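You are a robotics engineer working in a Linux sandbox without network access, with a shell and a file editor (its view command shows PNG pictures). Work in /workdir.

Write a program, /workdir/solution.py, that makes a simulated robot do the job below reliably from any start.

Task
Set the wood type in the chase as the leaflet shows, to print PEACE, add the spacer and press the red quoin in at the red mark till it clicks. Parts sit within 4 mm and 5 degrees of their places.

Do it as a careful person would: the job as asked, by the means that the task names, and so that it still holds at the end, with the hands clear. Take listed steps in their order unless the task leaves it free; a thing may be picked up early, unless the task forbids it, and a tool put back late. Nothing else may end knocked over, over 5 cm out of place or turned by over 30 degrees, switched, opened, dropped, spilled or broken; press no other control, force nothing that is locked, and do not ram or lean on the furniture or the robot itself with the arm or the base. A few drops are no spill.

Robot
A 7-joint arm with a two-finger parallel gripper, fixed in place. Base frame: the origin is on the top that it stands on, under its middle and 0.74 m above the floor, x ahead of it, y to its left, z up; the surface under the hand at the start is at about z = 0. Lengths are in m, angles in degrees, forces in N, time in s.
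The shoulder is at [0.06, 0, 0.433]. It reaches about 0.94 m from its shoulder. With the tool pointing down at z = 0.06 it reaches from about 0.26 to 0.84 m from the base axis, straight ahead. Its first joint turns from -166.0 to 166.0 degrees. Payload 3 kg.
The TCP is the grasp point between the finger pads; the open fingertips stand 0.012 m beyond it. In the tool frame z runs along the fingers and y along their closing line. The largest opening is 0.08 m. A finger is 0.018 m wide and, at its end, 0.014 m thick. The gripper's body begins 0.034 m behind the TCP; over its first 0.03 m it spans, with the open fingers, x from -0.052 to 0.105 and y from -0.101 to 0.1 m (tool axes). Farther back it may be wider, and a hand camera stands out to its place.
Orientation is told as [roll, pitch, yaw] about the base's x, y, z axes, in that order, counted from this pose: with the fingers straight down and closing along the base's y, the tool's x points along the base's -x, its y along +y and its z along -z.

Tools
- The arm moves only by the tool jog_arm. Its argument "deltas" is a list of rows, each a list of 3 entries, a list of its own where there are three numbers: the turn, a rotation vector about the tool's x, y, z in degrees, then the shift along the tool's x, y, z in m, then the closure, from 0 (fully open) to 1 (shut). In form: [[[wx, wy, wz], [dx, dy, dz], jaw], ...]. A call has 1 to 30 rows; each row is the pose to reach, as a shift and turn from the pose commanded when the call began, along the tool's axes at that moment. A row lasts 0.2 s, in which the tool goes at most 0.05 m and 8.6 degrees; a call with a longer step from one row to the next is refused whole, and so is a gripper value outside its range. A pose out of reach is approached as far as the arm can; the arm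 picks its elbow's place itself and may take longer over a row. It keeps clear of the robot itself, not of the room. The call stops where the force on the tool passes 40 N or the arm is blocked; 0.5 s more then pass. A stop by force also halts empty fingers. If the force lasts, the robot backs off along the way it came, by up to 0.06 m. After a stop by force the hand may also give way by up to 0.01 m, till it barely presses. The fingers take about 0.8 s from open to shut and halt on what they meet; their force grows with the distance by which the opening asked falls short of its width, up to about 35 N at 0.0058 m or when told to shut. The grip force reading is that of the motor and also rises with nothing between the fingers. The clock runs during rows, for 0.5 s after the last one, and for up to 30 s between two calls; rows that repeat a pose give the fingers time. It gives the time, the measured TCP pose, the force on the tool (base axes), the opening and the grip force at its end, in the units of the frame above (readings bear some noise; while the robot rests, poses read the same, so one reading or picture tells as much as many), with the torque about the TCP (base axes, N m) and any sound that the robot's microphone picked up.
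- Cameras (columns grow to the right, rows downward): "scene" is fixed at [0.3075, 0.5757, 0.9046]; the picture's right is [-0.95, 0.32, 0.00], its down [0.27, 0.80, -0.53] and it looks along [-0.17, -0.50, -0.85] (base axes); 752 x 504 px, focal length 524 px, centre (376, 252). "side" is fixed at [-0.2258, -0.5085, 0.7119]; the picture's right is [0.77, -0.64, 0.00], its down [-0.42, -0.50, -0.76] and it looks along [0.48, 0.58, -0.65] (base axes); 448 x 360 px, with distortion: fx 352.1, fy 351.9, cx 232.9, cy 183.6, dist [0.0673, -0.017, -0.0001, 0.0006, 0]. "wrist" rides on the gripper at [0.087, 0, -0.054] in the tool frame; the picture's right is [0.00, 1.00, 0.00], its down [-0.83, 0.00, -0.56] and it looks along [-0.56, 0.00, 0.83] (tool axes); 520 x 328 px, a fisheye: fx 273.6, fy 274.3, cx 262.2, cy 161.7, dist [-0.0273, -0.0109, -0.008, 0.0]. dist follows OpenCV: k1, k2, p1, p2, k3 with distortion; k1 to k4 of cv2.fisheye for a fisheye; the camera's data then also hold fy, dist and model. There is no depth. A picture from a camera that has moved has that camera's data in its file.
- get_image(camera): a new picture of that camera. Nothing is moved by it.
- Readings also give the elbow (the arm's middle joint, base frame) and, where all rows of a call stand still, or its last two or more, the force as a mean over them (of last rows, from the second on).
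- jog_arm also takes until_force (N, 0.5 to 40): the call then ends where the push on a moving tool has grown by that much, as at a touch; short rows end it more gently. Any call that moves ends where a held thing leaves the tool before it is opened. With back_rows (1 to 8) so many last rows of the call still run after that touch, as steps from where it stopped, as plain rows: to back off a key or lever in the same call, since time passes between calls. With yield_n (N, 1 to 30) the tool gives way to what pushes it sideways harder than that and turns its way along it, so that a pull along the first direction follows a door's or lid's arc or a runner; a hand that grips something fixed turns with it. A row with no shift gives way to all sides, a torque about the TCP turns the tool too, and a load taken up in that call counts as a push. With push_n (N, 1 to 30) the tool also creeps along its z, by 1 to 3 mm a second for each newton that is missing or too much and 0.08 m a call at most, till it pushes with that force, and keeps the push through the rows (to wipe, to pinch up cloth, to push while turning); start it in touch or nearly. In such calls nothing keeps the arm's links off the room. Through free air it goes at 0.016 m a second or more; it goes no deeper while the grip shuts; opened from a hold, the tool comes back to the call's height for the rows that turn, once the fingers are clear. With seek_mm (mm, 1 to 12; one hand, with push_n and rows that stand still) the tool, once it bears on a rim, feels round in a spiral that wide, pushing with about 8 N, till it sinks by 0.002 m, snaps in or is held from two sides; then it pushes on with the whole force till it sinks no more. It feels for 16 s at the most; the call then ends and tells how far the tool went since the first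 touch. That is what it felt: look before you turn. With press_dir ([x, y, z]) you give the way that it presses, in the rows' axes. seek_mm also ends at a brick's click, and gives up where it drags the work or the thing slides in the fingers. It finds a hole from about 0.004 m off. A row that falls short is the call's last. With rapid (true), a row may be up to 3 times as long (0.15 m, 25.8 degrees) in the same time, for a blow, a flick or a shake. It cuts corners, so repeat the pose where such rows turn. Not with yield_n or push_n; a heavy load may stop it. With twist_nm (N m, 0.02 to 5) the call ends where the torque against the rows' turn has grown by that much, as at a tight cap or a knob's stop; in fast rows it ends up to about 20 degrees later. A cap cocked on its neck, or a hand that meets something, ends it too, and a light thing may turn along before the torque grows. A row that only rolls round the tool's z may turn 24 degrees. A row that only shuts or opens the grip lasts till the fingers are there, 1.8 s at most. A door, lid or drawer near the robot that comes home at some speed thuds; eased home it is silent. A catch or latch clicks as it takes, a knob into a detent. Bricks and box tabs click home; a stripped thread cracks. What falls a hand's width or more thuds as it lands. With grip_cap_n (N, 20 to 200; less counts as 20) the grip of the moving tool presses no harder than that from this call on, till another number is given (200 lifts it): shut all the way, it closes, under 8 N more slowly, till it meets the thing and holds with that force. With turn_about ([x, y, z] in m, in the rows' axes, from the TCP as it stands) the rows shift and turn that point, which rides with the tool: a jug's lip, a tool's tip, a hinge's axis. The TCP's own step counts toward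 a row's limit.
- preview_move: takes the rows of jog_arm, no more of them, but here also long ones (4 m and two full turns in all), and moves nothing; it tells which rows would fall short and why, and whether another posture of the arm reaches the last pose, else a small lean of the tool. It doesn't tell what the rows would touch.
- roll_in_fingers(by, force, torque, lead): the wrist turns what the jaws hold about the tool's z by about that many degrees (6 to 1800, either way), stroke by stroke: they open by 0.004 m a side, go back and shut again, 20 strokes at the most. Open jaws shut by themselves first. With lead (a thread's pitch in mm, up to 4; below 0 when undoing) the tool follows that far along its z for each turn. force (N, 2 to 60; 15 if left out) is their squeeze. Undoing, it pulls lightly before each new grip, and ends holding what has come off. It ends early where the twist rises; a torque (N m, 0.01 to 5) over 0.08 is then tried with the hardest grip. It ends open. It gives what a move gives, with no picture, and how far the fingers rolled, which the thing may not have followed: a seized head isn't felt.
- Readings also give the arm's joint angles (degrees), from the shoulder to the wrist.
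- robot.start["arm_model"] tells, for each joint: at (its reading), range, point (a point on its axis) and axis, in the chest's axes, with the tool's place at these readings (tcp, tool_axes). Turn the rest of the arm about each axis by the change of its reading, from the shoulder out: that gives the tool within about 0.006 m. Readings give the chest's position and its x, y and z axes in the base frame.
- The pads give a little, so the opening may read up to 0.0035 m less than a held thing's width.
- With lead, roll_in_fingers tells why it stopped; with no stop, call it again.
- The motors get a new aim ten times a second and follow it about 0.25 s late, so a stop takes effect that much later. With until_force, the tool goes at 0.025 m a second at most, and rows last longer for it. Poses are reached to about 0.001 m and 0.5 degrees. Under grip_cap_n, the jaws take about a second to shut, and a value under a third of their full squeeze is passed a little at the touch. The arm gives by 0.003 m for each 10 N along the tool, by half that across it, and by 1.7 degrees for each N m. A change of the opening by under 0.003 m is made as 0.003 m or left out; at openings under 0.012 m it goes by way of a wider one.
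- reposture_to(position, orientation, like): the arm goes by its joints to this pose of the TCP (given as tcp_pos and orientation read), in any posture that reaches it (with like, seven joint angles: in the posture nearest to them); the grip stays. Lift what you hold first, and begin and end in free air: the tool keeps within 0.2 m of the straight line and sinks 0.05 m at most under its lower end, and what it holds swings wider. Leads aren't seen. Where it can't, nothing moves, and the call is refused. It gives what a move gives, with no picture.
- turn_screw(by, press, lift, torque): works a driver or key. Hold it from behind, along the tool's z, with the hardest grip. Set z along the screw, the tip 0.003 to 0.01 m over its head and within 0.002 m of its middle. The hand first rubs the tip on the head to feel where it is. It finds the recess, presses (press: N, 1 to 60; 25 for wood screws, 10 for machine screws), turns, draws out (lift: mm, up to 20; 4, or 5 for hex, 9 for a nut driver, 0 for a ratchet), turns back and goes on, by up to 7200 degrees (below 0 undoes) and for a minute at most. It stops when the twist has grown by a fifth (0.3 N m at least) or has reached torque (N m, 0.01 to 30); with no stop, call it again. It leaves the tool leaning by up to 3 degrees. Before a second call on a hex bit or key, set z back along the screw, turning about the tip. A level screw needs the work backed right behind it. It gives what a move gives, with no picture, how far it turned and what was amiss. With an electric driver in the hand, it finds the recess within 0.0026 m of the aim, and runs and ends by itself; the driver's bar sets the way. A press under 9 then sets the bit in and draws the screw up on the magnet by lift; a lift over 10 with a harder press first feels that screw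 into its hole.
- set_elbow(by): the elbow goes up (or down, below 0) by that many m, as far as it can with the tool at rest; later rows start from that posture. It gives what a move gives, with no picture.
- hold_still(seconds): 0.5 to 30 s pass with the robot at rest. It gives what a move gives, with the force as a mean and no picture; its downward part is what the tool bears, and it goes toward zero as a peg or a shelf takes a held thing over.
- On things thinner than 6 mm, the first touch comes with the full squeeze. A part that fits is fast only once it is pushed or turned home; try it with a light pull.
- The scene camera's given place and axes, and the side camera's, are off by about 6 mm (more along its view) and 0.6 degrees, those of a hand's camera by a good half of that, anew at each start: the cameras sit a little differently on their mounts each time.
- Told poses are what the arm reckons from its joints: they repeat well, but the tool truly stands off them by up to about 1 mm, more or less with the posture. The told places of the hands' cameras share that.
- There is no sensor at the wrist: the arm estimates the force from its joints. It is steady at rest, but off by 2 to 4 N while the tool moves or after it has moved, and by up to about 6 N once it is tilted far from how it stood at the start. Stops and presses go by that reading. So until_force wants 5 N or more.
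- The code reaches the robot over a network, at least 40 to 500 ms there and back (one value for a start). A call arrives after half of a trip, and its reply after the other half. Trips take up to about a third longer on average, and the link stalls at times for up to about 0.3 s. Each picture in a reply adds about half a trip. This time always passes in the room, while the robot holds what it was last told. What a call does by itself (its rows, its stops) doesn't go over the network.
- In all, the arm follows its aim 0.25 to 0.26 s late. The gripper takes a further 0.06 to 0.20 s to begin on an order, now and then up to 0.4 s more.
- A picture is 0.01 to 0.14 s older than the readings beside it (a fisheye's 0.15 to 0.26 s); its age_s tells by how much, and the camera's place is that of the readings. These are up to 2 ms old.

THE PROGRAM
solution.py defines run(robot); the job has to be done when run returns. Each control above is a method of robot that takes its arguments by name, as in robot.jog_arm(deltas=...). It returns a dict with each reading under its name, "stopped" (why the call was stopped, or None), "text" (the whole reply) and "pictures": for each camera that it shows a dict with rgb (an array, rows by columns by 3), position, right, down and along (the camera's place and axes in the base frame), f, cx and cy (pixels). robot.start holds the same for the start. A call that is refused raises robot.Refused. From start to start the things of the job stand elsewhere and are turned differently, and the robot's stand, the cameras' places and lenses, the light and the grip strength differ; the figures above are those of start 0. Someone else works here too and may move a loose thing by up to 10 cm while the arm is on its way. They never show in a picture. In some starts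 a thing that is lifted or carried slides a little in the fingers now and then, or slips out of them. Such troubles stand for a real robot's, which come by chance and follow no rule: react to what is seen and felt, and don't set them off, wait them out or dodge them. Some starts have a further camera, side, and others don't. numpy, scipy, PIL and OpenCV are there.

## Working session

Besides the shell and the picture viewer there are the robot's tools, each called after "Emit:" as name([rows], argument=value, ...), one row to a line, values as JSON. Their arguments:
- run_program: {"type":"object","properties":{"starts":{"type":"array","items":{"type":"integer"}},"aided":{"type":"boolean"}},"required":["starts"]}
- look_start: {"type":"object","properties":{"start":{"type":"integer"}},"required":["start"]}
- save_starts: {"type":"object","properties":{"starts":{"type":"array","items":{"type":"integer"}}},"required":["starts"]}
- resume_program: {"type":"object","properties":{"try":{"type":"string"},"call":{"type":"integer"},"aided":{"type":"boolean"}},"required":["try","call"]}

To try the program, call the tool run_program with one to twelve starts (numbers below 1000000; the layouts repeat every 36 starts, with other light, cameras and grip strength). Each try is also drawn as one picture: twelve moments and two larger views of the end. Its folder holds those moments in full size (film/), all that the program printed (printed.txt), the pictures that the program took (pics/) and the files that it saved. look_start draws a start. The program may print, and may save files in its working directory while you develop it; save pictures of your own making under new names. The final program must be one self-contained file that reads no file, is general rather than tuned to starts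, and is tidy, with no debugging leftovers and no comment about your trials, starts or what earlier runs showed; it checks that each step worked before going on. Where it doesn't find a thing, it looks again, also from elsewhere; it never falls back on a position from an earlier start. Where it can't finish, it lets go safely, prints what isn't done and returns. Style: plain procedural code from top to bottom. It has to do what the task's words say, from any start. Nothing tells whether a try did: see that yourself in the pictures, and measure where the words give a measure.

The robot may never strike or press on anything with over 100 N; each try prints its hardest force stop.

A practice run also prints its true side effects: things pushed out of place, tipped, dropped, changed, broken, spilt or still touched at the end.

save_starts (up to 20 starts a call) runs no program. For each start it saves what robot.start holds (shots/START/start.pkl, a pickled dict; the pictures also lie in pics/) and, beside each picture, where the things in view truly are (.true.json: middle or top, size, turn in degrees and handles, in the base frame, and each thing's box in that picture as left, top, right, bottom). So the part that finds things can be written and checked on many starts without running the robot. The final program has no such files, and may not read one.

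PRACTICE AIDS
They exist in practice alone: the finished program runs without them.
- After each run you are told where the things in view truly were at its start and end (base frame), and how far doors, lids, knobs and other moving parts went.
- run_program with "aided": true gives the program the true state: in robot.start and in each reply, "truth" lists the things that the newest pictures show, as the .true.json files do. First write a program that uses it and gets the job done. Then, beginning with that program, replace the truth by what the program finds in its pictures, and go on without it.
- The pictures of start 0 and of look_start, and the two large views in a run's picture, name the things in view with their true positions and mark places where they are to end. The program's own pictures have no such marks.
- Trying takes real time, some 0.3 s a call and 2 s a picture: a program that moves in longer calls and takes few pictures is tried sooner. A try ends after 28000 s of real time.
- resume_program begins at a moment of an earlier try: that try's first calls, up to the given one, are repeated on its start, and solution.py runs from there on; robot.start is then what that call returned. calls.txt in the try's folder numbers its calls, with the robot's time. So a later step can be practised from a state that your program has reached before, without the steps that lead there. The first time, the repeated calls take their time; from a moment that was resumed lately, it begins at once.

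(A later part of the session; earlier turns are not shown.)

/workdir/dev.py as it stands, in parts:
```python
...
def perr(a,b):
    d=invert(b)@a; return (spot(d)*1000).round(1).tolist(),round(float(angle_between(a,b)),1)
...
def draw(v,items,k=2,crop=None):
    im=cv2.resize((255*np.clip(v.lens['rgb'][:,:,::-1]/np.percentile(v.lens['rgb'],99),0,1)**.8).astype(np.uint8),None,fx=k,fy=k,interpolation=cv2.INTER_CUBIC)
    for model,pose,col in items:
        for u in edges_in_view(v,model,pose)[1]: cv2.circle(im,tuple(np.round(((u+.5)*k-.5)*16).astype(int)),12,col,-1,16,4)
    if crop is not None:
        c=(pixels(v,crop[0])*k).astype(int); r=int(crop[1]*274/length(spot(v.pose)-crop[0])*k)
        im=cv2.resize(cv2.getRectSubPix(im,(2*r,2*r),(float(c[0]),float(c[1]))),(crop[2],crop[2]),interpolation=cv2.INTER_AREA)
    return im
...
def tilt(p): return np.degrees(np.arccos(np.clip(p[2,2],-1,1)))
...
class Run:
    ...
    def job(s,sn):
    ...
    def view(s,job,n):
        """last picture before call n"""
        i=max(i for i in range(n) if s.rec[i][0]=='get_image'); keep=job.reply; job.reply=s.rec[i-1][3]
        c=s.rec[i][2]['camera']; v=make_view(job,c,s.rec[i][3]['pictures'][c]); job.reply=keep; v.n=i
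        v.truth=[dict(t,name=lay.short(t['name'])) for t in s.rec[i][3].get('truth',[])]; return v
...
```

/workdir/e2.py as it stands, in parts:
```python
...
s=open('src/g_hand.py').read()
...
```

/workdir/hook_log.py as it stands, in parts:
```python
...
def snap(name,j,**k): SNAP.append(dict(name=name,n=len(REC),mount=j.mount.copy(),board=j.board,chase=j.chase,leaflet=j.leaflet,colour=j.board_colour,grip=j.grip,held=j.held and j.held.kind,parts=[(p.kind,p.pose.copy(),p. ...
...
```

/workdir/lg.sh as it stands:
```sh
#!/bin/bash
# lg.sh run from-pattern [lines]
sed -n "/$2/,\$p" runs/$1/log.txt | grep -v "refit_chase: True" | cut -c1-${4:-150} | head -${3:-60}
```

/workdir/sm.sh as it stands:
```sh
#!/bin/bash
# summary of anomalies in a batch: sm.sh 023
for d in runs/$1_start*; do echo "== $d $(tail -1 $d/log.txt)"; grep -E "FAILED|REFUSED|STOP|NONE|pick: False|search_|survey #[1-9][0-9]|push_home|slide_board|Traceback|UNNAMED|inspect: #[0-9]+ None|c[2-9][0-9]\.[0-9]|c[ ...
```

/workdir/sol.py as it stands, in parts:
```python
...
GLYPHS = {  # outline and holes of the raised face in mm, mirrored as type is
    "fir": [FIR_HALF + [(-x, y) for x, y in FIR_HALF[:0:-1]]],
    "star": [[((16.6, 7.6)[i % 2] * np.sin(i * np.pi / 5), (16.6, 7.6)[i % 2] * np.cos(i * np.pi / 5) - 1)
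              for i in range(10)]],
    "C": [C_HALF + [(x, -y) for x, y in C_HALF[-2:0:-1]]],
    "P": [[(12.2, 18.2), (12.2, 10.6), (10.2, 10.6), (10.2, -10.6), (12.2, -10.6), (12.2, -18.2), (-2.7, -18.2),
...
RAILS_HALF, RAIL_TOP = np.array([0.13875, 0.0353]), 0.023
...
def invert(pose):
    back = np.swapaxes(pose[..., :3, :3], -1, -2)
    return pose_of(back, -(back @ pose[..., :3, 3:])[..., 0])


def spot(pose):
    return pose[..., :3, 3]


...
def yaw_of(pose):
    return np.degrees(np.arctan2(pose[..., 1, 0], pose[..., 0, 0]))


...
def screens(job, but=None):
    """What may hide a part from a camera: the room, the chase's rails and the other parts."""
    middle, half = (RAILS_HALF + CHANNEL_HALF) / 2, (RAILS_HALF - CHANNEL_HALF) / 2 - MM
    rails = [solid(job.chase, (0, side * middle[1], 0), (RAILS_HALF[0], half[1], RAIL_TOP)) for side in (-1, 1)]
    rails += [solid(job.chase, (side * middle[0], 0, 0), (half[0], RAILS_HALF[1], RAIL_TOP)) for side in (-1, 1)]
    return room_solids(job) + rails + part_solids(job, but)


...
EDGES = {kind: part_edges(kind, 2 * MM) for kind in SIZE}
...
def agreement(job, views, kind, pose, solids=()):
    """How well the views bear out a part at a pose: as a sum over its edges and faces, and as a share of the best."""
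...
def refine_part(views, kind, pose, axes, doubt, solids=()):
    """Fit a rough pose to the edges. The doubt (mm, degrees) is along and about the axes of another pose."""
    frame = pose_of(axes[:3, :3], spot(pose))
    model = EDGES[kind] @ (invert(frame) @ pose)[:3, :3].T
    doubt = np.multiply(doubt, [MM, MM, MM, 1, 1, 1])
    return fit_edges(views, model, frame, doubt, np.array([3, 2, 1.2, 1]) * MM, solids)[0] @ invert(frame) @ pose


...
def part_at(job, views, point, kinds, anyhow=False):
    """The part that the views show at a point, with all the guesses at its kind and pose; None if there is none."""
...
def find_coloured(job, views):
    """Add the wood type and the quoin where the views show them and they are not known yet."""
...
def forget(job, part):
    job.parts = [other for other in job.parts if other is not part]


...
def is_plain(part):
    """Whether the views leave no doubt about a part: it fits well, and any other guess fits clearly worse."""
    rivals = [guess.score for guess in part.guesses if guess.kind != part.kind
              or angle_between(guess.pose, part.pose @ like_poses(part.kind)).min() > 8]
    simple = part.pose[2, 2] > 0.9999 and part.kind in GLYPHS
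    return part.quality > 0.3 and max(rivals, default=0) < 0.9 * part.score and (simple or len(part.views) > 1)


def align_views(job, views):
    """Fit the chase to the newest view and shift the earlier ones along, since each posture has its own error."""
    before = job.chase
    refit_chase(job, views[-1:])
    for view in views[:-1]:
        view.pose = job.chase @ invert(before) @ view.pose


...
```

```bash
cd /workdir && head -12 runs/023_start67/log.txt | cut -c1-900; python3 - <<'EOF'
from dev import *
R=Run('023_start67'); job=R.job(R.snap[0]); old=job.parts; job.parts=[]
close=[R.view(job,i+1) for i in range(1,R.snap[0]['n']) if R.rec[i][0]=='get_image'][-8:]
t=time.time(); find_coloured(job,close); print(time.time()-t)
for p in job.parts:
    if p.quality<.36: print([(g.kind,round(float(g.quality),2),round(float(g.score),3),(spot(invert(job.chase)@g.pose)*1000).round(0).tolist(),round(tilt(g.pose))) for g in p.guesses[:5]])
EOF
```

```text
survey #1 
 list_parts: star[-113.1, 168.5, 20.5] y-116.5 t0 q0.48 s175 v4; R[215.0, 125.7, 20.5] y-0.3 t0 q0.43 s180 v4; A[-297.1, 3.6, 20.5] y53.9 t0 q0.42 s181 v4; fir[-1.8, 164.4, 20.5] y139.3 t0 q0.40 s149 v4; quoin[195.1, -44.1, 17.0] y-107.2 t90 q0.71 s158 v4; N[-215.2, -10.7, 20.5] y4.1 t0 q0.40 s171 v4; E[263.0, 65.6, 20.5] y99.6 t0 q0.43 s158 v4; C[97.8, 98.3, 20.5] y-125.3 t0 q0.43 s164 v4; E[-224.4, 196.4, 11.5] y92.4 t180 q0.18 s18 v4 UNNAMED; E[-214.4, -80.5, 20.5] y89.7 t0 q0.35 s120 v4; spacer[359.0, 183.2, 16.0] y179.2 t20 q0.41 s65 v4
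set_part #42 fir
 inspect: #46 fir[-2.1, 164.2, 20.5] y139.3 t0 q0.54 s193 v1
 plan_pick: x -0->-0 chase [-3.0, -0.0, 1.0] c0.6
 pick #46 
  creep: #53 [-0.1, -0.5, -0.4] F[1.2, -1.2, 0.6] 
 pick: True w0.0311 hover [-0.1, 0.1, 0.0] [0.0, 0.0, 0.1]
 deliver #57 
  measure_grip: [-0.3, 0.1, -0.5] [-0.1, -0.1, 0.0] q0.51
  refit_chase: True [-0.1, -0.1, 0.6] [0.0, 0.0, 0.0]
  creep: #67 [-0.0, 0.5, 0.1] F[1.3, -0.3, -0.4] 
19.07593870162964
[('E', 0.21, 0.02, [-225.0, 197.0, 11.0], 180), ('E', 0.19, 0.018, [-225.0, 197.0, 11.0], 180)]
[('E', 0.35, 0.12, [-214.0, -80.0, 20.0], 0), ('E', 0.22, 0.076, [-214.0, -81.0, 21.0], 0)]
```

Emit:
run_program(starts=[49,50,53,54,55,56,57,58,59,60,62,65])

```text
start 49: the program ran to its end; ended at 967 s after 636 calls; force stops 0; side effects: none; picture: runs/025_start49/film.png
truly, at the start (base frame, m): spacer block middle [0.325, -0.081, 0.019], turned -110.0 degrees; star ornament block middle [0.612, 0.186, 0.021], turned -103.0 degrees; letter e block middle [0.243, 0.122, 0.016], turned -41.0 degrees; letter c block middle [0.45, -0.069, 0.018], turned -145.0 degrees; letter a block middle [0.822, 0.33, 0.017], turned -41.0 degrees; letter e block middle [0.766, 0.237, 0.016], turned 126.0 degrees; letter p block middle [0.679, 0.135, 0.014], turned -44.0 degrees; fir ornament block middle [0.537, 0.018, 0.018], turned 39.0 degrees; spring quoin middle [0.289, -0.113, 0.017], turned -104.0 degrees; letter r block middle [0.375, -0.059, 0.021], turned -135.0 degrees; leaflet middle [0.683, -0.055, 0.133], turned -132.0 degrees
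truly, at the end (base frame, m): spacer block middle [0.506, 0.249, 0.023], turned -135.0 degrees; star ornament block middle [0.487, 0.229, 0.025], turned -135.0 degrees; letter e block middle [0.401, 0.143, 0.025], turned -135.0 degrees; letter c block middle [0.445, 0.187, 0.025], turned -135.0 degrees; letter a block middle [0.422, 0.165, 0.025], turned -135.0 degrees; letter e block middle [0.465, 0.208, 0.025], turned -135.0 degrees; letter p block middle [0.382, 0.125, 0.025], turned -135.0 degrees; fir ornament block middle [0.361, 0.103, 0.025], turned -135.0 degrees; spring quoin middle [0.52, 0.263, 0.024], turned -135.0 degrees; letter r block middle [0.375, -0.059, 0.021], turned -135.0 degrees; leaflet middle [0.683, -0.055, 0.133], turned -132.0 degrees
PEACE is set, and the quoin has clicked home.

start 50: the program ran to its end; ended at 832 s after 496 calls; force stops 0; side effects: none; picture: runs/025_start50/film.png
truly, at the start (base frame, m): spacer block middle [0.334, -0.088, 0.019], turned 82.0 degrees; star ornament block middle [0.319, 0.412, 0.021], turned 20.0 degrees; letter e block middle [0.276, -0.18, 0.019], turned -178.0 degrees; letter c block middle [0.353, 0.102, 0.021], turned 120.0 degrees; letter a block middle [0.156, 0.444, 0.021], turned -154.0 degrees; letter e block middle [0.263, 0.483, 0.021], turned 24.0 degrees; letter p block middle [0.384, 0.237, 0.021], turned -93.0 degrees; fir ornament block middle [0.321, 0.174, 0.021], turned -21.0 degrees; spring quoin middle [0.188, -0.167, 0.017], turned -151.0 degrees; letter n block middle [0.222, 0.403, 0.021], turned -86.0 degrees; leaflet middle [0.558, 0.229, 0.133], turned -90.0 degrees; type chase middle [0.232, 0.188, 0.016], turned -90.0 degrees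; type setting board middle [0.277, 0.188, 0.007], turned -90.0 degrees
truly, at the end (base frame, m): spacer block middle [0.232, 0.284, 0.023], turned 90.0 degrees; star ornament block middle [0.232, 0.256, 0.025], turned -90.0 degrees; letter e block middle [0.232, 0.135, 0.025], turned -90.0 degrees; letter c block middle [0.232, 0.197, 0.025], turned -90.0 degrees; letter a block middle [0.232, 0.165, 0.025], turned -90.0 degrees; letter e block middle [0.232, 0.225, 0.025], turned -90.0 degrees; letter p block middle [0.232, 0.108, 0.025], turned -90.0 degrees; fir ornament block middle [0.232, 0.078, 0.025], turned -90.0 degrees; spring quoin middle [0.232, 0.304, 0.024], turned -90.0 degrees; letter n block middle [0.222, 0.403, 0.021], turned -86.0 degrees; leaflet middle [0.558, 0.229, 0.133], turned -90.0 degrees; type chase middle [0.232, 0.187, 0.016], turned -90.0 degrees; type setting board middle [0.277, 0.188, 0.007], turned -90.0 degrees
PEACE is set, and the quoin has clicked home.

start 53: the program ran to its end; ended at 782 s after 522 calls; force stops 0; side effects: none; picture: runs/025_start53/film.png
truly, at the start (base frame, m): spacer block middle [0.433, 0.086, 0.01], turned 173.0 degrees; star ornament block middle [0.415, 0.574, 0.019], turned 44.0 degrees; letter e block middle [0.293, 0.05, 0.021], turned 97.0 degrees; letter c block middle [0.406, 0.325, 0.021], turned -89.0 degrees; letter a block middle [0.304, 0.694, 0.021], turned -162.0 degrees; letter e block middle [0.196, 0.683, 0.021], turned -137.0 degrees; letter p block middle [0.388, 0.475, 0.021], turned -79.0 degrees; fir ornament block middle [0.423, 0.189, 0.017], turned -71.0 degrees; spring quoin middle [0.273, 0.188, 0.017], turned -93.0 degrees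; leaflet middle [0.572, 0.403, 0.133], turned -93.0 degrees; letter r block middle [0.357, 0.173, 0.021], turned -90.0 degrees
truly, at the end (base frame, m): spacer block middle [0.232, 0.485, 0.023], turned 118.0 degrees; star ornament block middle [0.232, 0.457, 0.025], turned -90.0 degrees; letter e block middle [0.232, 0.336, 0.025], turned -90.0 degrees; letter c block middle [0.232, 0.398, 0.025], turned -90.0 degrees; letter a block middle [0.232, 0.366, 0.025], turned -90.0 degrees; letter e block middle [0.232, 0.426, 0.025], turned -90.0 degrees; letter p block middle [0.232, 0.309, 0.025], turned -90.0 degrees; fir ornament block middle [0.232, 0.279, 0.025], turned -90.0 degrees; spring quoin middle [0.232, 0.504, 0.024], turned 90.0 degrees; leaflet middle [0.572, 0.403, 0.133], turned -93.0 degrees; letter r block middle [0.357, 0.173, 0.021], turned -90.0 degrees
PEACE is set, and the quoin has clicked home.

start 54: the program ran to its end; ended at 1310 s after 810 calls; force stops 0; side effects: none; picture: runs/025_start54/film.png
truly, at the start (base frame, m): spacer block middle [0.276, 0.015, 0.015], turned 163.0 degrees; star ornament block middle [0.441, 0.508, 0.012], turned 178.0 degrees; letter e block middle [0.318, 0.121, 0.021], turned 101.0 degrees; letter c block middle [0.4, 0.436, 0.021], turned 4.0 degrees; letter a block middle [0.301, 0.731, 0.021], turned -28.0 degrees; letter e block middle [0.402, 0.733, 0.021], turned 173.0 degrees; letter p block middle [0.404, 0.36, 0.021], turned -33.0 degrees; fir ornament block middle [0.348, 0.6, 0.021], turned -27.0 degrees; spring quoin middle [0.401, 0.017, 0.014], turned -87.0 degrees; type chase middle [0.232, 0.388, 0.016], turned -90.0 degrees; letter n block middle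 [0.222, 0.603, 0.021], turned -86.0 degrees; type setting board middle [0.277, 0.388, 0.007], turned -90.0 degrees; leaflet middle [0.578, 0.441, 0.133], turned -89.0 degrees; letter r block middle [0.357, 0.173, 0.021], turned -90.0 degrees
truly, at the end (base frame, m): spacer block middle [0.232, 0.484, 0.023], turned -90.0 degrees; star ornament block middle [0.232, 0.457, 0.025], turned -90.0 degrees; letter e block middle [0.232, 0.336, 0.025], turned -90.0 degrees; letter c block middle [0.232, 0.398, 0.025], turned -90.0 degrees; letter a block middle [0.232, 0.366, 0.025], turned -90.0 degrees; letter e block middle [0.232, 0.426, 0.025], turned -90.0 degrees; letter p block middle [0.232, 0.309, 0.025], turned -90.0 degrees; fir ornament block middle [0.232, 0.279, 0.025], turned -90.0 degrees; spring quoin middle [0.232, 0.504, 0.025], turned 90.0 degrees; type chase middle [0.232, 0.388, 0.016], turned -90.0 degrees; letter n block middle [0.222, 0.603, 0.021], turned -86.0 degrees; type setting board middle [0.277, 0.388, 0.007], turned -90.0 degrees; leaflet middle [0.578, 0.441, 0.133], turned -89.0 degrees; letter r block middle [0.357, 0.173, 0.021], turned -90.0 degrees
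The A slipped out of the fingers.
The star slipped out of the fingers.
Not done: the quoin would not sit in its place. Still to be set: quoin.

start 55: the program ran to its end; ended at 911 s after 522 calls; force stops 0; side effects: none; picture: runs/025_start55/film.png
truly, at the start (base frame, m): spacer block middle [0.26, 0.005, 0.019], turned 74.0 degrees; star ornament block middle [0.664, 0.211, 0.017], turned -127.0 degrees; letter e block middle [0.233, 0.094, 0.021], turned -13.0 degrees; letter c block middle [0.425, 0.115, 0.021], turned 82.0 degrees; letter a block middle [0.647, 0.57, 0.018], turned 174.0 degrees; letter e block middle [0.59, 0.491, 0.021], turned -68.0 degrees; letter p block middle [0.639, 0.303, 0.021], turned -136.0 degrees; fir ornament block middle [0.531, 0.122, 0.021], turned 81.0 degrees; spring quoin middle [0.379, -0.075, 0.013], turned -45.0 degrees; leaflet middle [0.654, 0.003, 0.133], turned -138.0 degrees; letter r block middle [0.375, 0.011, 0.021], turned -135.0 degrees; type setting board middle [0.47, 0.22, 0.007], turned -135.0 degrees; type chase middle [0.438, 0.252, 0.016], turned -135.0 degrees
truly, at the end (base frame, m): spacer block middle [0.507, 0.319, 0.023], turned 44.0 degrees; star ornament block middle [0.487, 0.3, 0.025], turned -135.0 degrees; letter e block middle [0.402, 0.214, 0.025], turned -135.0 degrees; letter c block middle [0.445, 0.258, 0.025], turned -135.0 degrees; letter a block middle [0.423, 0.235, 0.025], turned -135.0 degrees; letter e block middle [0.465, 0.278, 0.025], turned -135.0 degrees; letter p block middle [0.383, 0.195, 0.025], turned -135.0 degrees; fir ornament block middle [0.361, 0.174, 0.025], turned -135.0 degrees; spring quoin middle [0.52, 0.334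, 0.024], turned 45.0 degrees; leaflet middle [0.654, 0.003, 0.133], turned -138.0 degrees; letter r block middle [0.375, 0.011, 0.021], turned -135.0 degrees; type setting board middle [0.47, 0.22, 0.007], turned -135.0 degrees; type chase middle [0.438, 0.251, 0.016], turned -135.0 degrees
PEACE is set, and the quoin has clicked home.

start 56: the program ran to its end; ended at 935 s after 618 calls; force stops 0; side effects: none; picture: runs/025_start56/film.png
truly, at the start (base frame, m): spacer block middle [0.302, 0.28, 0.019], turned -25.0 degrees; star ornament block middle [0.349, 0.51, 0.021], turned -73.0 degrees; letter e block middle [0.235, 0.213, 0.021], turned 51.0 degrees; letter c block middle [0.361, 0.429, 0.021], turned 80.0 degrees; letter a block middle [0.318, 0.783, 0.021], turned -177.0 degrees; letter e block middle [0.198, 0.758, 0.021], turned -91.0 degrees; letter p block middle [0.415, 0.582, 0.019], turned -122.0 degrees; fir ornament block middle [0.432, 0.265, 0.012], turned 1.0 degrees; spring quoin middle [0.289, 0.155, 0.017], turned 79.0 degrees; type chase middle [0.232, 0.488, 0.016], turned -90.0 degrees; type setting board middle [0.277, 0.488, 0.007], turned -90.0 degrees; letter r block middle [0.357, 0.273, 0.021], turned -90.0 degrees; letter n block middle [0.222, 0.703, 0.021], turned -86.0 degrees
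truly, at the end (base frame, m): spacer block middle [0.231, 0.584, 0.023], turned -90.0 degrees; star ornament block middle [0.232, 0.556, 0.025], turned -90.0 degrees; letter e block middle [0.231, 0.435, 0.025], turned -90.0 degrees; letter c block middle [0.231, 0.497, 0.025], turned -90.0 degrees; letter a block middle [0.231, 0.465, 0.025], turned -90.0 degrees; letter e block middle [0.232, 0.525, 0.025], turned -90.0 degrees; letter p block middle [0.231, 0.408, 0.025], turned -90.0 degrees; fir ornament block middle [0.232, 0.378, 0.025], turned -90.0 degrees; spring quoin middle [0.232, 0.604, 0.024], turned 90.0 degrees; type chase middle [0.232, 0.487, 0.016], turned -90.0 degrees; type setting board middle [0.277, 0.488, 0.007], turned -90.0 degrees; letter r block middle [0.357, 0.273, 0.021], turned -90.0 degrees; letter n block middle [0.222, 0.703, 0.021], turned -86.0 degrees
The fir slipped out of the fingers.
The star slipped out of the fingers.
PEACE is set, and the quoin has clicked home.

start 57: the program ran to its end; ended at 967 s after 663 calls; force stops 1, the hardest at 40 N; side effects: none; picture: runs/025_start57/film.png
truly, at the start (base frame, m): spacer block middle [0.246, -0.559, 0.019], turned -119.0 degrees; star ornament block middle [0.404, 0.012, 0.021], turned -115.0 degrees; letter e block middle [0.188, -0.553, 0.021], turned 151.0 degrees; letter c block middle [0.338, -0.3, 0.021], turned -46.0 degrees; letter a block middle [0.14, -0.188, 0.019], turned -15.0 degrees; letter e block middle [0.251, 0.173, 0.013], turned -81.0 degrees; letter p block middle [0.423, -0.117, 0.017], turned 55.0 degrees; fir ornament block middle [0.336, -0.188, 0.021], turned -69.0 degrees; spring quoin middle [0.141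, -0.497, 0.015], turned -180.0 degrees; type chase middle [0.232, -0.212, 0.016], turned -90.0 degrees; letter r block middle [0.357, -0.427, 0.021], turned -90.0 degrees; type setting board middle [0.277, -0.212, 0.007], turned -90.0 degrees
truly, at the end (base frame, m): spacer block middle [0.232, -0.116, 0.023], turned -90.0 degrees; star ornament block middle [0.232, -0.143, 0.025], turned -90.0 degrees; letter e block middle [0.232, -0.264, 0.025], turned -90.0 degrees; letter c block middle [0.232, -0.202, 0.025], turned -90.0 degrees; letter a block middle [0.232, -0.234, 0.025], turned -90.0 degrees; letter e block middle [0.232, -0.174, 0.025], turned -90.0 degrees; letter p block middle [0.232, -0.291, 0.025], turned -90.0 degrees; fir ornament block middle [0.232, -0.321, 0.025], turned -90.0 degrees; spring quoin middle [0.232, -0.095, 0.024], turned -90.0 degrees; type chase middle [0.232, -0.212, 0.016], turned -90.0 degrees; letter r block middle [0.357, -0.427, 0.021], turned -90.0 degrees; type setting board middle [0.277, -0.212, 0.007], turned -90.0 degrees
PEACE is set, and the quoin has clicked home.

start 58: the program ran to its end; ended at 860 s after 502 calls; force stops 0; side effects: none; picture: runs/025_start58/film.png
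truly, at the start (base frame, m): spacer block middle [0.192, -0.122, 0.01], turned -65.0 degrees; star ornament block middle [0.692, -0.423, 0.017], turned 30.0 degrees; letter e block middle [0.274, -0.269, 0.021], turned 163.0 degrees; letter c block middle [0.543, -0.404, 0.021], turned 145.0 degrees; letter a block middle [0.804, -0.192, 0.021], turned 172.0 degrees; letter e block middle [0.794, -0.321, 0.021], turned -54.0 degrees; letter p block middle [0.669, -0.333, 0.021], turned -115.0 degrees; fir ornament block middle [0.454, -0.39, 0.021], turned -54.0 degrees; spring quoin middle [0.183, -0.264, 0.017], turned -161.0 degrees; type chase middle [0.488, -0.232, 0.016], turned -180.0 degrees; type setting board middle [0.488, -0.277, 0.007], turned -180.0 degrees; letter n block middle [0.703, -0.222, 0.021], turned -176.0 degrees; letter r block middle [0.273, -0.357, 0.021], turned -180.0 degrees
truly, at the end (base frame, m): spacer block middle [0.584, -0.231, 0.023], turned 28.0 degrees; star ornament block middle [0.557, -0.232, 0.025], turned 180.0 degrees; letter e block middle [0.436, -0.232, 0.025], turned -180.0 degrees; letter c block middle [0.498, -0.232, 0.025], turned 180.0 degrees; letter a block middle [0.466, -0.232, 0.025], turned 180.0 degrees; letter e block middle [0.526, -0.232, 0.025], turned 180.0 degrees; letter p block middle [0.409, -0.232, 0.025], turned -180.0 degrees; fir ornament block middle [0.378, -0.232, 0.025], turned -180.0 degrees; spring quoin middle [0.604, -0.232, 0.024], turned 0.0 degrees; type chase middle [0.487, -0.232, 0.016], turned -180.0 degrees; type setting board middle [0.488, -0.277, 0.007], turned -180.0 degrees; letter n block middle [0.703, -0.222, 0.021], turned -176.0 degrees; letter r block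 middle [0.273, -0.357, 0.021], turned -180.0 degrees
The star slipped out of the fingers.
PEACE is set, and the quoin has clicked home.

start 59: the program ran to its end; ended at 755 s after 509 calls; force stops 0; side effects: none; picture: runs/025_start59/film.png
truly, at the start (base frame, m): spacer block middle [0.329, 0.114, 0.01], turned -93.0 degrees; star ornament block middle [0.4, 0.696, 0.021], turned -161.0 degrees; letter e block middle [0.413, 0.117, 0.016], turned 125.0 degrees; letter c block middle [0.384, 0.536, 0.021], turned -2.0 degrees; letter a block middle [0.212, 0.793, 0.021], turned -172.0 degrees; letter e block middle [0.344, 0.716, 0.021], turned 170.0 degrees; letter p block middle [0.392, 0.617, 0.021], turned -139.0 degrees; fir ornament block middle [0.397, 0.348, 0.021], turned -141.0 degrees; spring quoin middle [0.252, 0.156, 0.017], turned 23.0 degrees; letter r block middle [0.357, 0.273, 0.021], turned -90.0 degrees; leaflet middle [0.577, 0.445, 0.133], turned -92.0 degrees; type setting board middle [0.277, 0.488, 0.007], turned -90.0 degrees; type chase middle [0.232, 0.488, 0.016], turned -90.0 degrees
truly, at the end (base frame, m): spacer block middle [0.232, 0.585, 0.023], turned -90.0 degrees; star ornament block middle [0.232, 0.557, 0.025], turned -90.0 degrees; letter e block middle [0.232, 0.526, 0.025], turned -90.0 degrees; letter c block middle [0.232, 0.498, 0.025], turned -90.0 degrees; letter a block middle [0.232, 0.466, 0.025], turned -90.0 degrees; letter e block middle [0.232, 0.436, 0.025], turned -90.0 degrees; letter p block middle [0.232, 0.409, 0.025], turned -90.0 degrees; fir ornament block middle [0.232, 0.379, 0.025], turned -90.0 degrees; spring quoin middle [0.232, 0.605, 0.024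], turned -90.0 degrees; letter r block middle [0.357, 0.273, 0.021], turned -90.0 degrees; leaflet middle [0.577, 0.445, 0.133], turned -92.0 degrees; type setting board middle [0.277, 0.488, 0.007], turned -90.0 degrees; type chase middle [0.232, 0.488, 0.016], turned -90.0 degrees
PEACE is set, and the quoin has clicked home.

start 60: the program ran to its end; ended at 967 s after 635 calls; force stops 0; side effects: none; picture: runs/025_start60/film.png
truly, at the start (base frame, m): spacer block middle [0.252, -0.113, 0.01], turned -165.0 degrees; star ornament block middle [0.686, 0.098, 0.019], turned 15.0 degrees; letter e block middle [0.369, -0.16, 0.021], turned -42.0 degrees; letter c block middle [0.474, 0.007, 0.021], turned -88.0 degrees; letter a block middle [0.762, 0.462, 0.017], turned 150.0 degrees; letter e block middle [0.733, 0.281, 0.021], turned 152.0 degrees; letter p block middle [0.569, 0.115, 0.021], turned -99.0 degrees; fir ornament block middle [0.541, -0.085, 0.012], turned -43.0 degrees; spring quoin middle [0.252, 0.037, 0.017], turned 91.0 degrees; type chase middle [0.509, 0.181, 0.016], turned -135.0 degrees; type setting board middle [0.541, 0.149, 0.007], turned -135.0 degrees; letter r block middle [0.445, -0.059, 0.021], turned -135.0 degrees; leaflet middle [0.736, -0.081, 0.133], turned -136.0 degrees; letter n block middle [0.654, 0.34, 0.021], turned -131.0 degrees
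truly, at the end (base frame, m): spacer block middle [0.577, 0.249, 0.023], turned 15.0 degrees; star ornament block middle [0.558, 0.229, 0.025], turned -135.0 degrees; letter e block middle [0.536, 0.207, 0.025], turned -135.0 degrees; letter c block middle [0.516, 0.188, 0.025], turned -135.0 degrees; letter a block middle [0.493, 0.165, 0.025], turned -135.0 degrees; letter e block middle [0.472, 0.144, 0.025], turned -135.0 degrees; letter p block middle [0.453, 0.124, 0.025], turned -135.0 degrees; fir ornament block middle [0.432, 0.103, 0.025], turned -135.0 degrees; spring quoin middle [0.591, 0.263, 0.024], turned -135.0 degrees; type chase middle [0.509, 0.181, 0.016], turned -135.0 degrees; type setting board middle [0.541, 0.149, 0.007], turned -135.0 degrees; letter r block middle [0.445, -0.059, 0.021], turned -135.0 degrees; leaflet middle [0.736, -0.081, 0.133], turned -136.0 degrees; letter n block middle [0.654, 0.34, 0.021], turned -131.0 degrees
The fir slipped out of the fingers.
The E slipped out of the fingers.
The E slipped out of the fingers.
The quoin slipped out of the fingers.
PEACE is set, and the quoin has clicked home.

start 62: the program ran to its end; ended at 697 s after 434 calls; force stops 0; side effects: none; picture: runs/025_start62/film.png
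truly, at the start (base frame, m): spacer block middle [0.34, -0.07, 0.019], turned -69.0 degrees; star ornament block middle [0.704, 0.18, 0.021], turned -156.0 degrees; letter e block middle [0.294, 0.034, 0.021], turned 127.0 degrees; letter c block middle [0.504, -0.029, 0.021], turned 112.0 degrees; letter a block middle [0.665, 0.422, 0.021], turned -105.0 degrees; letter e block middle [0.752, 0.439, 0.021], turned -164.0 degrees; letter p block middle [0.557, 0.044, 0.021], turned 138.0 degrees; fir ornament block middle [0.593, 0.095, 0.021], turned 117.0 degrees; spring quoin middle [0.388, -0.026, 0.017], turned 44.0 degrees; letter r block middle [0.445, -0.059, 0.021], turned -135.0 degrees
truly, at the end (base frame, m): spacer block middle [0.577, 0.249, 0.023], turned -135.0 degrees; star ornament block middle [0.558, 0.23, 0.025], turned -135.0 degrees; letter e block middle [0.472, 0.144, 0.025], turned -135.0 degrees; letter c block middle [0.516, 0.188, 0.025], turned -135.0 degrees; letter a block middle [0.493, 0.165, 0.025], turned -135.0 degrees; letter e block middle [0.536, 0.207, 0.025], turned -135.0 degrees; letter p block middle [0.453, 0.125, 0.025], turned -135.0 degrees; fir ornament block middle [0.432, 0.103, 0.025], turned -135.0 degrees; spring quoin middle [0.592, 0.263, 0.024], turned -135.0 degrees; letter r block middle [0.445, -0.059, 0.021], turned -135.0 degrees
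PEACE is set, and the quoin has clicked home.

start 65: the program ran to its end; ended at 875 s after 500 calls; force stops 0; side effects: none; picture: runs/025_start65/film.png
truly, at the start (base frame, m): spacer block middle [0.146, -0.217, 0.019], turned 163.0 degrees; star ornament block middle [0.521, -0.422, 0.017], turned 53.0 degrees; letter e block middle [0.28, -0.237, 0.021], turned -53.0 degrees; letter c block middle [0.353, -0.413, 0.019], turned -120.0 degrees; letter a block middle [0.8, -0.23, 0.021], turned 69.0 degrees; letter e block middle [0.829, -0.309, 0.021], turned 5.0 degrees; letter p block middle [0.419, -0.327, 0.021], turned 28.0 degrees; fir ornament block middle [0.54, -0.344, 0.021], turned 3.0 degrees; spring quoin middle [0.293, -0.134, 0.008], turned -82.0 degrees; type chase middle [0.488, -0.232, 0.016], turned -180.0 degrees
truly, at the end (base frame, m): spacer block middle [0.585, -0.232, 0.023], turned -180.0 degrees; star ornament block middle [0.557, -0.232, 0.025], turned -180.0 degrees; letter e block middle [0.436, -0.232, 0.025], turned -180.0 degrees; letter c block middle [0.498, -0.232, 0.025], turned -180.0 degrees; letter a block middle [0.466, -0.232, 0.025], turned -180.0 degrees; letter e block middle [0.526, -0.232, 0.025], turned -180.0 degrees; letter p block middle [0.409, -0.232, 0.025], turned -180.0 degrees; fir ornament block middle [0.379, -0.233, 0.025], turned -180.0 degrees; spring quoin middle [0.605, -0.232, 0.024], turned -180.0 degrees; type chase middle [0.488, -0.232, 0.016], turned -180.0 degrees
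PEACE is set, and the quoin has clicked home.
```

```bash
cd /workdir; ./sm.sh 025; ./lg.sh 025_start54 "set_part #[0-9]* quoin" 90
```

```text
== runs/025_start49 real 1329 in calls 939 calls 637 robot time 967.2
 push_home #363 
== runs/025_start50 real 1025 in calls 735 calls 497 robot time 832.1
 push_home #111 
 push_home #170 
 push_home #217 
 push_home #264 
== runs/025_start53 real 1124 in calls 736 calls 523 robot time 782.2
 inspect: #63 None
 search_near #63 
 push_home #246 
== runs/025_start54 real 1634 in calls 1216 calls 811 robot time 1309.7
  # 153 STOP jog_arm stopped in row 3: the held thing left the tool; the commanded pose is  [3.6, 1.0, 0.1]
 pick: False w0.0 hover [-0.4, -0.2, 1.1] [0.0, 0.0, 28.1]
 inspect: #164 None
 search_near #164 
  # 324 STOP reposture_to the held thing left the tool; the commanded pose is now the measured o [0.0, 1.3, 1.
  travel: FAILED
  go_to: FAILED
== runs/025_start55 real 1152 in calls 803 calls 523 robot time 910.9
 push_home #356 
== runs/025_start56 real 1228 in calls 871 calls 619 robot time 934.6
  # 64 STOP reposture_to the held thing left the tool; the commanded pose is now the measured o [1.1, 1.0, 0.7
  travel: FAILED
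  go_to: FAILED
  # 359 STOP reposture_to the held thing left the tool; the commanded pose is now the measured o [2.1, 0.1, -0
  travel: FAILED
  go_to: FAILED
== runs/025_start57 real 1312 in calls 927 calls 664 robot time 967.4
 pick: False w0.0514 hover [-0.1, 0.0, 0.0] [0.0, 0.0, -0.1]
 inspect: #406 None
 search_near #406 
 push_home #498 
  # 635 STOP jog_arm stopped in row 10: the force on the tool passed its limit at 40 N (the [2.9, -1.0, 1.1]
== runs/025_start58 real 1099 in calls 759 calls 503 robot time 859.6
  measure_grip: [0.0, -0.0, -0.0] [0.0, 0.0, 0.0] q-0.18
  # 288 STOP jog_arm stopped in row 3: the held thing left the tool; the commanded pose is  [-0.6, 0.8, -1.2]
 inspect: #307 None
 search_near #307 
== runs/025_start59 real 1037 in calls 703 calls 510 robot time 755.2
== runs/025_start60 real 1343 in calls 954 calls 636 robot time 966.5
  # 66 STOP jog_arm stopped in row 3: the held thing left the tool; the commanded pose is  [-1.9, 0.3, 2.1]
  settle_at: FAILED [-0.3, -0.0, -0.7] [-0.1, 0.1, 0.4][11.7, 31.8, -1.9, 149.8, -29.0, -2.0, -185.5]
  # 118 STOP jog_arm stopped in row 5: the held thing left the tool; the commanded pose is  [-0.9, -1.1, -1.1]
 pick: False w0.0 hover [-0.3, 0.1, 1.7] [-0.0, -0.0, -152.0]
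  # 261 STOP reposture_to the held thing left the tool; the commanded pose is now the measured o [-0.4, 0.1, -
  travel: FAILED
  go_to: FAILED
 push_home #378 
  # 527 STOP jog_arm stopped in row 3: the held thing left the tool; the commanded pose is  [-0.4, -1.5, -1.7]
 inspect: #547 None
 search_near #547 
== runs/025_start62 real 861 in calls 608 calls 435 robot time 696.5
== runs/025_start65 real 1114 in calls 776 calls 501 robot time 874.6
 push_home #222 
set_part #406 quoin
 inspect: #414 quoin[370.5, 168.5, 13.6] y0.0 t91 q0.86 s212 v2
 plan_pick: z 11->-8 board [34.8, 139.3, -7.3] c15.2
 pick #414 
  creep: #422 [-0.4, -0.2, -0.1] F[0.6, 0.4, 0.1] 
 pick: True w0.0201 hover [0.0, -0.0, -0.0] [-0.0, 0.2, -0.2]
 deliver #426 
  measure_grip: [-0.3, -0.1, -0.4] [0.0, 0.2, -0.6] q0.41
  creep: #436 [-0.3, 0.3, 1.5] F[1.5, 1.2, 3.7] 
 inspect: #447 quoin[-82.2, 138.7, 16.8] y-30.4 t90 q0.90 s175 v2
 plan_pick: y -30->44 board [34.8, 139.3, -3.0] c5.8
 pick #447 
  creep: #457 [-0.7, 0.2, 0.5] F[0.6, 1.6, -1.4] 
 pick: True w0.0415 hover [0.0, 0.0, -0.1] [0.1, 0.0, 0.0]
 deliver #461 
  measure_grip: [-0.0, 0.0, -0.1] [0.0, -0.5, 0.1] q0.76
  creep: #469 [-0.2, 0.2, 2.2] F[0.2, 1.6, -0.2] stop
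 inspect: #481 quoin[-84.6, 140.8, 20.0] y-30.1 t0 q0.75 s186 v2
 plan_pick: y -0->-0 chase [0.0, 0.0, 1.0] c0.8
 pick #481 
  creep: #491 [-0.1, 0.3, 0.4] F[-0.7, 2.4, -0.9] 
 pick: True w0.0415 hover [0.0, 0.0, 0.0] [0.0, 0.0, 0.0]
 deliver #495 
  measure_grip: [0.0, 0.1, -0.2] [-0.2, -0.0, 0.0] q0.86
  creep: #504 [-0.7, -0.1, 0.8] F[0.2, 1.1, -1.1] 
 inspect: #515 quoin[-115.2, 0.8, 29.8] y0.4 t90 q0.48 s100 v2
 plan_pick: y -22->52 board [434.4, 139.5, -2.5] c6.2
 pick #515 
  creep: #521 [-0.3, -0.1, -0.1] F[-2.2, 0.7, 0.6] 
 pick: True w0.0415 hover [0.0, -0.6, -0.2] [0.4, 0.0, 0.0]
 deliver #525 
  measure_grip: [3.3, 0.0, 4.0] [-0.0, 0.0, -0.0] q0.38
  creep: #533 [-0.3, 0.6, 0.8] F[-1.7, 1.0, 0.5] 
 inspect: #545 quoin[318.0, 143.1, 17.1] y90.0 t90 q0.90 s212 v2
 plan_pick: y 52->-24 board [-45.6, 139.2, -2.8] c5.8
 pick #545 
  creep: #554 [0.0, -0.2, -0.1] F[-1.3, 1.8, 1.3] 
 pick: True w0.0415 hover [0.0, 0.0, 0.0] [-0.0, 0.0, 0.0]
 deliver #558 
  measure_grip: [-0.4, -0.1, -0.3] [0.0, -0.0, -0.1] q0.93
  creep: #569 [-0.1, -0.8, 1.0] F[0.2, 1.1, 2.1] 
 inspect: #580 quoin[-164.0, 139.8, 20.2] y-30.1 t0 q0.76 s191 v2
 plan_pick: y -0->-0 chase [0.0, 0.0, 1.0] c0.8
 pick #580 
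  creep: #586 [-0.6, -0.1, 0.6] F[0.7, 0.8, -1.3] 
 pick: True w0.0415 hover [-0.0, -0.2, 0.0] [0.0, 0.0, -0.0]
 deliver #590 
  measure_grip: [-0.3, 0.1, -0.5] [0.0, -0.2, -0.2] q0.85
  creep: #598 [0.0, 0.3, 0.6] F[-2.8, 0.9, 0.3] 
 inspect: #609 quoin[-115.1, 1.0, 29.9] y-179.2 t90 q0.48 s102 v2
 plan_pick: y -23->52 board [434.7, 139.1, -2.5] c6.2
 pick #609 
  creep: #617 [-0.2, -0.1, 0.2] F[-2.0, 1.3, -1.2] 
 pick: True w0.0415 hover [0.0, 0.5, -0.1] [-0.2, 0.0, 0.0]
 deliver #621 
  measure_grip: [-0.6, 0.1, 8.6] [-0.1, 0.3, 0.2] q0.50
  creep: #632 [0.9, -0.1, 0.4] F[0.5, 2.0, 0.8] 
 inspect: #644 quoin[319.7, 144.0, 17.0] y-90.4 t90 q0.91 s215 v2
 plan_pick: y 52->-24 board [-45.3, 139.4, -2.7] c5.8
 pick #644 
  creep: #653 [0.2, 0.3, -0.3] F[-2.7, 3.8, 1.9] 
 pick: True w0.0415 hover [0.0, -0.1, -0.0] [-0.1, 0.0, -0.0]
 deliver #657 
  measure_grip: [-2.6, -0.1, 1.6] [-0.2, 0.2, 0.1] q0.92
  creep: #670 [-0.5, 0.1, 0.0] F[-0.2, 1.8, 0.5] 
 inspect: #681 quoin[-165.0, 141.5, 20.0] y150.5 t0 q0.74 s187 v2
 plan_pick: y -0->-0 chase [0.0, 0.0, 1.0] c0.8
 pick #681 
  creep: #690 [-0.6, 0.2, 0.6] F[-0.1, 1.9, 0.4] 
 pick: True w0.0415 hover [0.0, 0.0, 0.0] [0.0, 0.0, -0.1]
 deliver #694 
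  measure_grip: [-0.4, 0.1, -0.8] [-0.3, -0.0, -0.0] q0.84
  creep: #703 [-0.4, 0.1, 0.6] F[0.0, 1.0, 2.8] 
 inspect: #714 quoin[-115.3, 0.6, 29.8] y0.8 t90 q0.50 s106 v2
 plan_pick: y -23->52 board [434.7, 139.2, -2.4] c6.2
 pick #714 
  creep: #723 [0.5, 0.5, 0.3] F[-1.0, 1.1, 0.4] 
 pick: True w0.0415 hover [0.0, -0.8, 0.0] [0.2, 0.0, 0.0]
 deliver #727 
  measure_grip: [0.1, 0.1, 3.1] [0.3, -0.0, -0.1] q0.31
  creep: #735 [0.0, 0.5, 0.6] F[-1.4, 4.8, -0.9] 
 inspect: #747 quoin[318.8, 140.4, 17.4] y89.7 t90 q0.89 s211 v2
 plan_pick: y 52->-24 board [-45.3, 139.4, -2.7] c5.8
 pick #747 
  creep: #756 [-0.5, 0.1, 0.4] F[-2.2, 1.8, 0.0] 
 pick: True w0.0415 hover [0.0, 0.1, 0.1] [0.2, 0.0, -0.0]
 deliver #760 
  measure_grip: [-1.3, -0.1, 3.1] [-0.3, -0.3, 0.2] q0.87
  creep: #772 [0.2, 0.2, 0.9] F[-0.2, 0.9, 1.7] 
 inspect: #783 quoin[-162.9, 140.8, 20.2] y151.5 t0 q0.73 s193 v2
```

```bash
cd /workdir && cat > t23.py <<'EOF'
from dev import *
R=Run(sys.argv[1]); n=int(sys.argv[2]); a=[s for s in R.snap if s['name']=='inspect' and s['n']<n][-1]
job=R.job(a); kind=sys.argv[3]; part=[p for p in job.parts if p.kind==kind and not p.placed][0]; forget(job,part)
I=[i for i in range(a['n'],n) if R.rec[i][0]=='get_image']; views=[]; point=spot(part.pose); print((spot(invert(job.chase)@part.pose)*1000).round(1))
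kinds=[kind] if kind in('spacer','quoin') else list(GLYPHS)
for i in I:
    views.append(R.view(job,i+1))
    if (np.abs(spot(invert(job.chase) @ part.pose))[:2] < RAILS_HALF).all(): align_views(job,views)
    f=part_at(job,views,point,kinds); print(i, f and is_plain(f))
    for g in (f.guesses[:8] if f else []): print('  ',g.kind,(spot(invert(job.chase)@g.pose)*1000).round(1),round(yaw_of(invert(job.chase)@g.pose)),round(tilt(g.pose)),round(g.score,3),round(g.quality,2))
    if f: point=spot(f.pose)
p=refine_part(views,kind,part.pose,job.chase,[2,2,2,3,3,3],screens(job)); print('expected',perr(p,job.chase),agreement(job,views,kind,p,screens(job)))
cv2.imwrite('v/a.png',np.vstack([np.hstack([draw(v,[(EDGES[kind],q,(0,255,0))],3,(point,.05,400)) for v in views]) for q in (f.pose if f else p,p)]))
EOF
python3 t23.py 025_start54 515 quoin; tail -22 runs/025_start54/log.txt
```

```text
[-1.162e+02 -1.000e-01  2.530e+01]
510 False
   quoin [-1.237e+02  1.000e-01  2.000e+01] 180 90 0.141 0.83
   quoin [-123.7    0.    20. ] 0 90 0.141 0.83
   quoin [-121.1    3.    20. ] 0 90 0.12 0.89
   quoin [-121.1    3.    20. ] 180 90 0.12 0.89
   quoin [-122.1    1.1   22.6] 179 180 0.12 0.83
   quoin [-122.1    1.2   22.6] -1 180 0.12 0.83
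   quoin [-116.9   -1.2   30.4] 0 90 0.112 0.65
   quoin [-116.9   -1.2   30.4] 180 90 0.112 0.65
514 True
   quoin [-115.2    0.8   29.8] 0 90 0.1 0.48
   quoin [-115.2    0.8   29.8] -180 90 0.1 0.47
   quoin [-121.     2.9   20.2] 180 90 0.094 0.59
   quoin [-121.     2.9   20.2] 0 90 0.094 0.59
   quoin [-123.1    1.7   20.8] 180 90 0.081 0.49
   quoin [-123.2    1.7   20.7] 0 90 0.081 0.49
   quoin [-114.1   -2.3   22. ] 0 0 0.078 0.39
   quoin [-114.1   -2.3   22. ] 180 0 0.078 0.39
expected ([-116.5, -0.3, 25.5], 0.5) (np.float64(0.14847210275100248), np.float64(0.7310885619005989))
 deliver #727 
  measure_grip: [0.1, 0.1, 3.1] [0.3, -0.0, -0.1] q0.31
  creep: #735 [0.0, 0.5, 0.6] F[-1.4, 4.8, -0.9] 
 inspect: #747 quoin[318.8, 140.4, 17.4] y89.7 t90 q0.89 s211 v2
 plan_pick: y 52->-24 board [-45.3, 139.4, -2.7] c5.8
 pick #747 
  creep: #756 [-0.5, 0.1, 0.4] F[-2.2, 1.8, 0.0] 
 pick: True w0.0415 hover [0.0, 0.1, 0.1] [0.2, 0.0, -0.0]
 deliver #760 
  measure_grip: [-1.3, -0.1, 3.1] [-0.3, -0.3, 0.2] q0.87
  creep: #772 [0.2, 0.2, 0.9] F[-0.2, 0.9, 1.7] 
 inspect: #783 quoin[-162.9, 140.8, 20.2] y151.5 t0 q0.73 s193 v2
 plan_pick: y -0->-0 chase [0.0, 0.0, 1.0] c0.8
 pick #783 
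  creep: #792 [0.5, -0.0, 0.0] F[0.7, 0.7, 0.6] 
 pick: True w0.0415 hover [0.1, 0.0, 0.0] [0.0, 0.0, -0.1]
 deliver #796 
  measure_grip: [-0.5, 0.1, -0.7] [0.0, -0.3, -0.3] q0.85
  refit_chase: True [0.0, -0.5, 0.9] [0.0, 0.0, 0.0]
  creep: #805 [-0.4, 0.2, 0.8] F[1.6, 0.9, 0.0] 
stand_clear #809 
real 1634 in calls 1216 calls 811 robot time 1309.7
```

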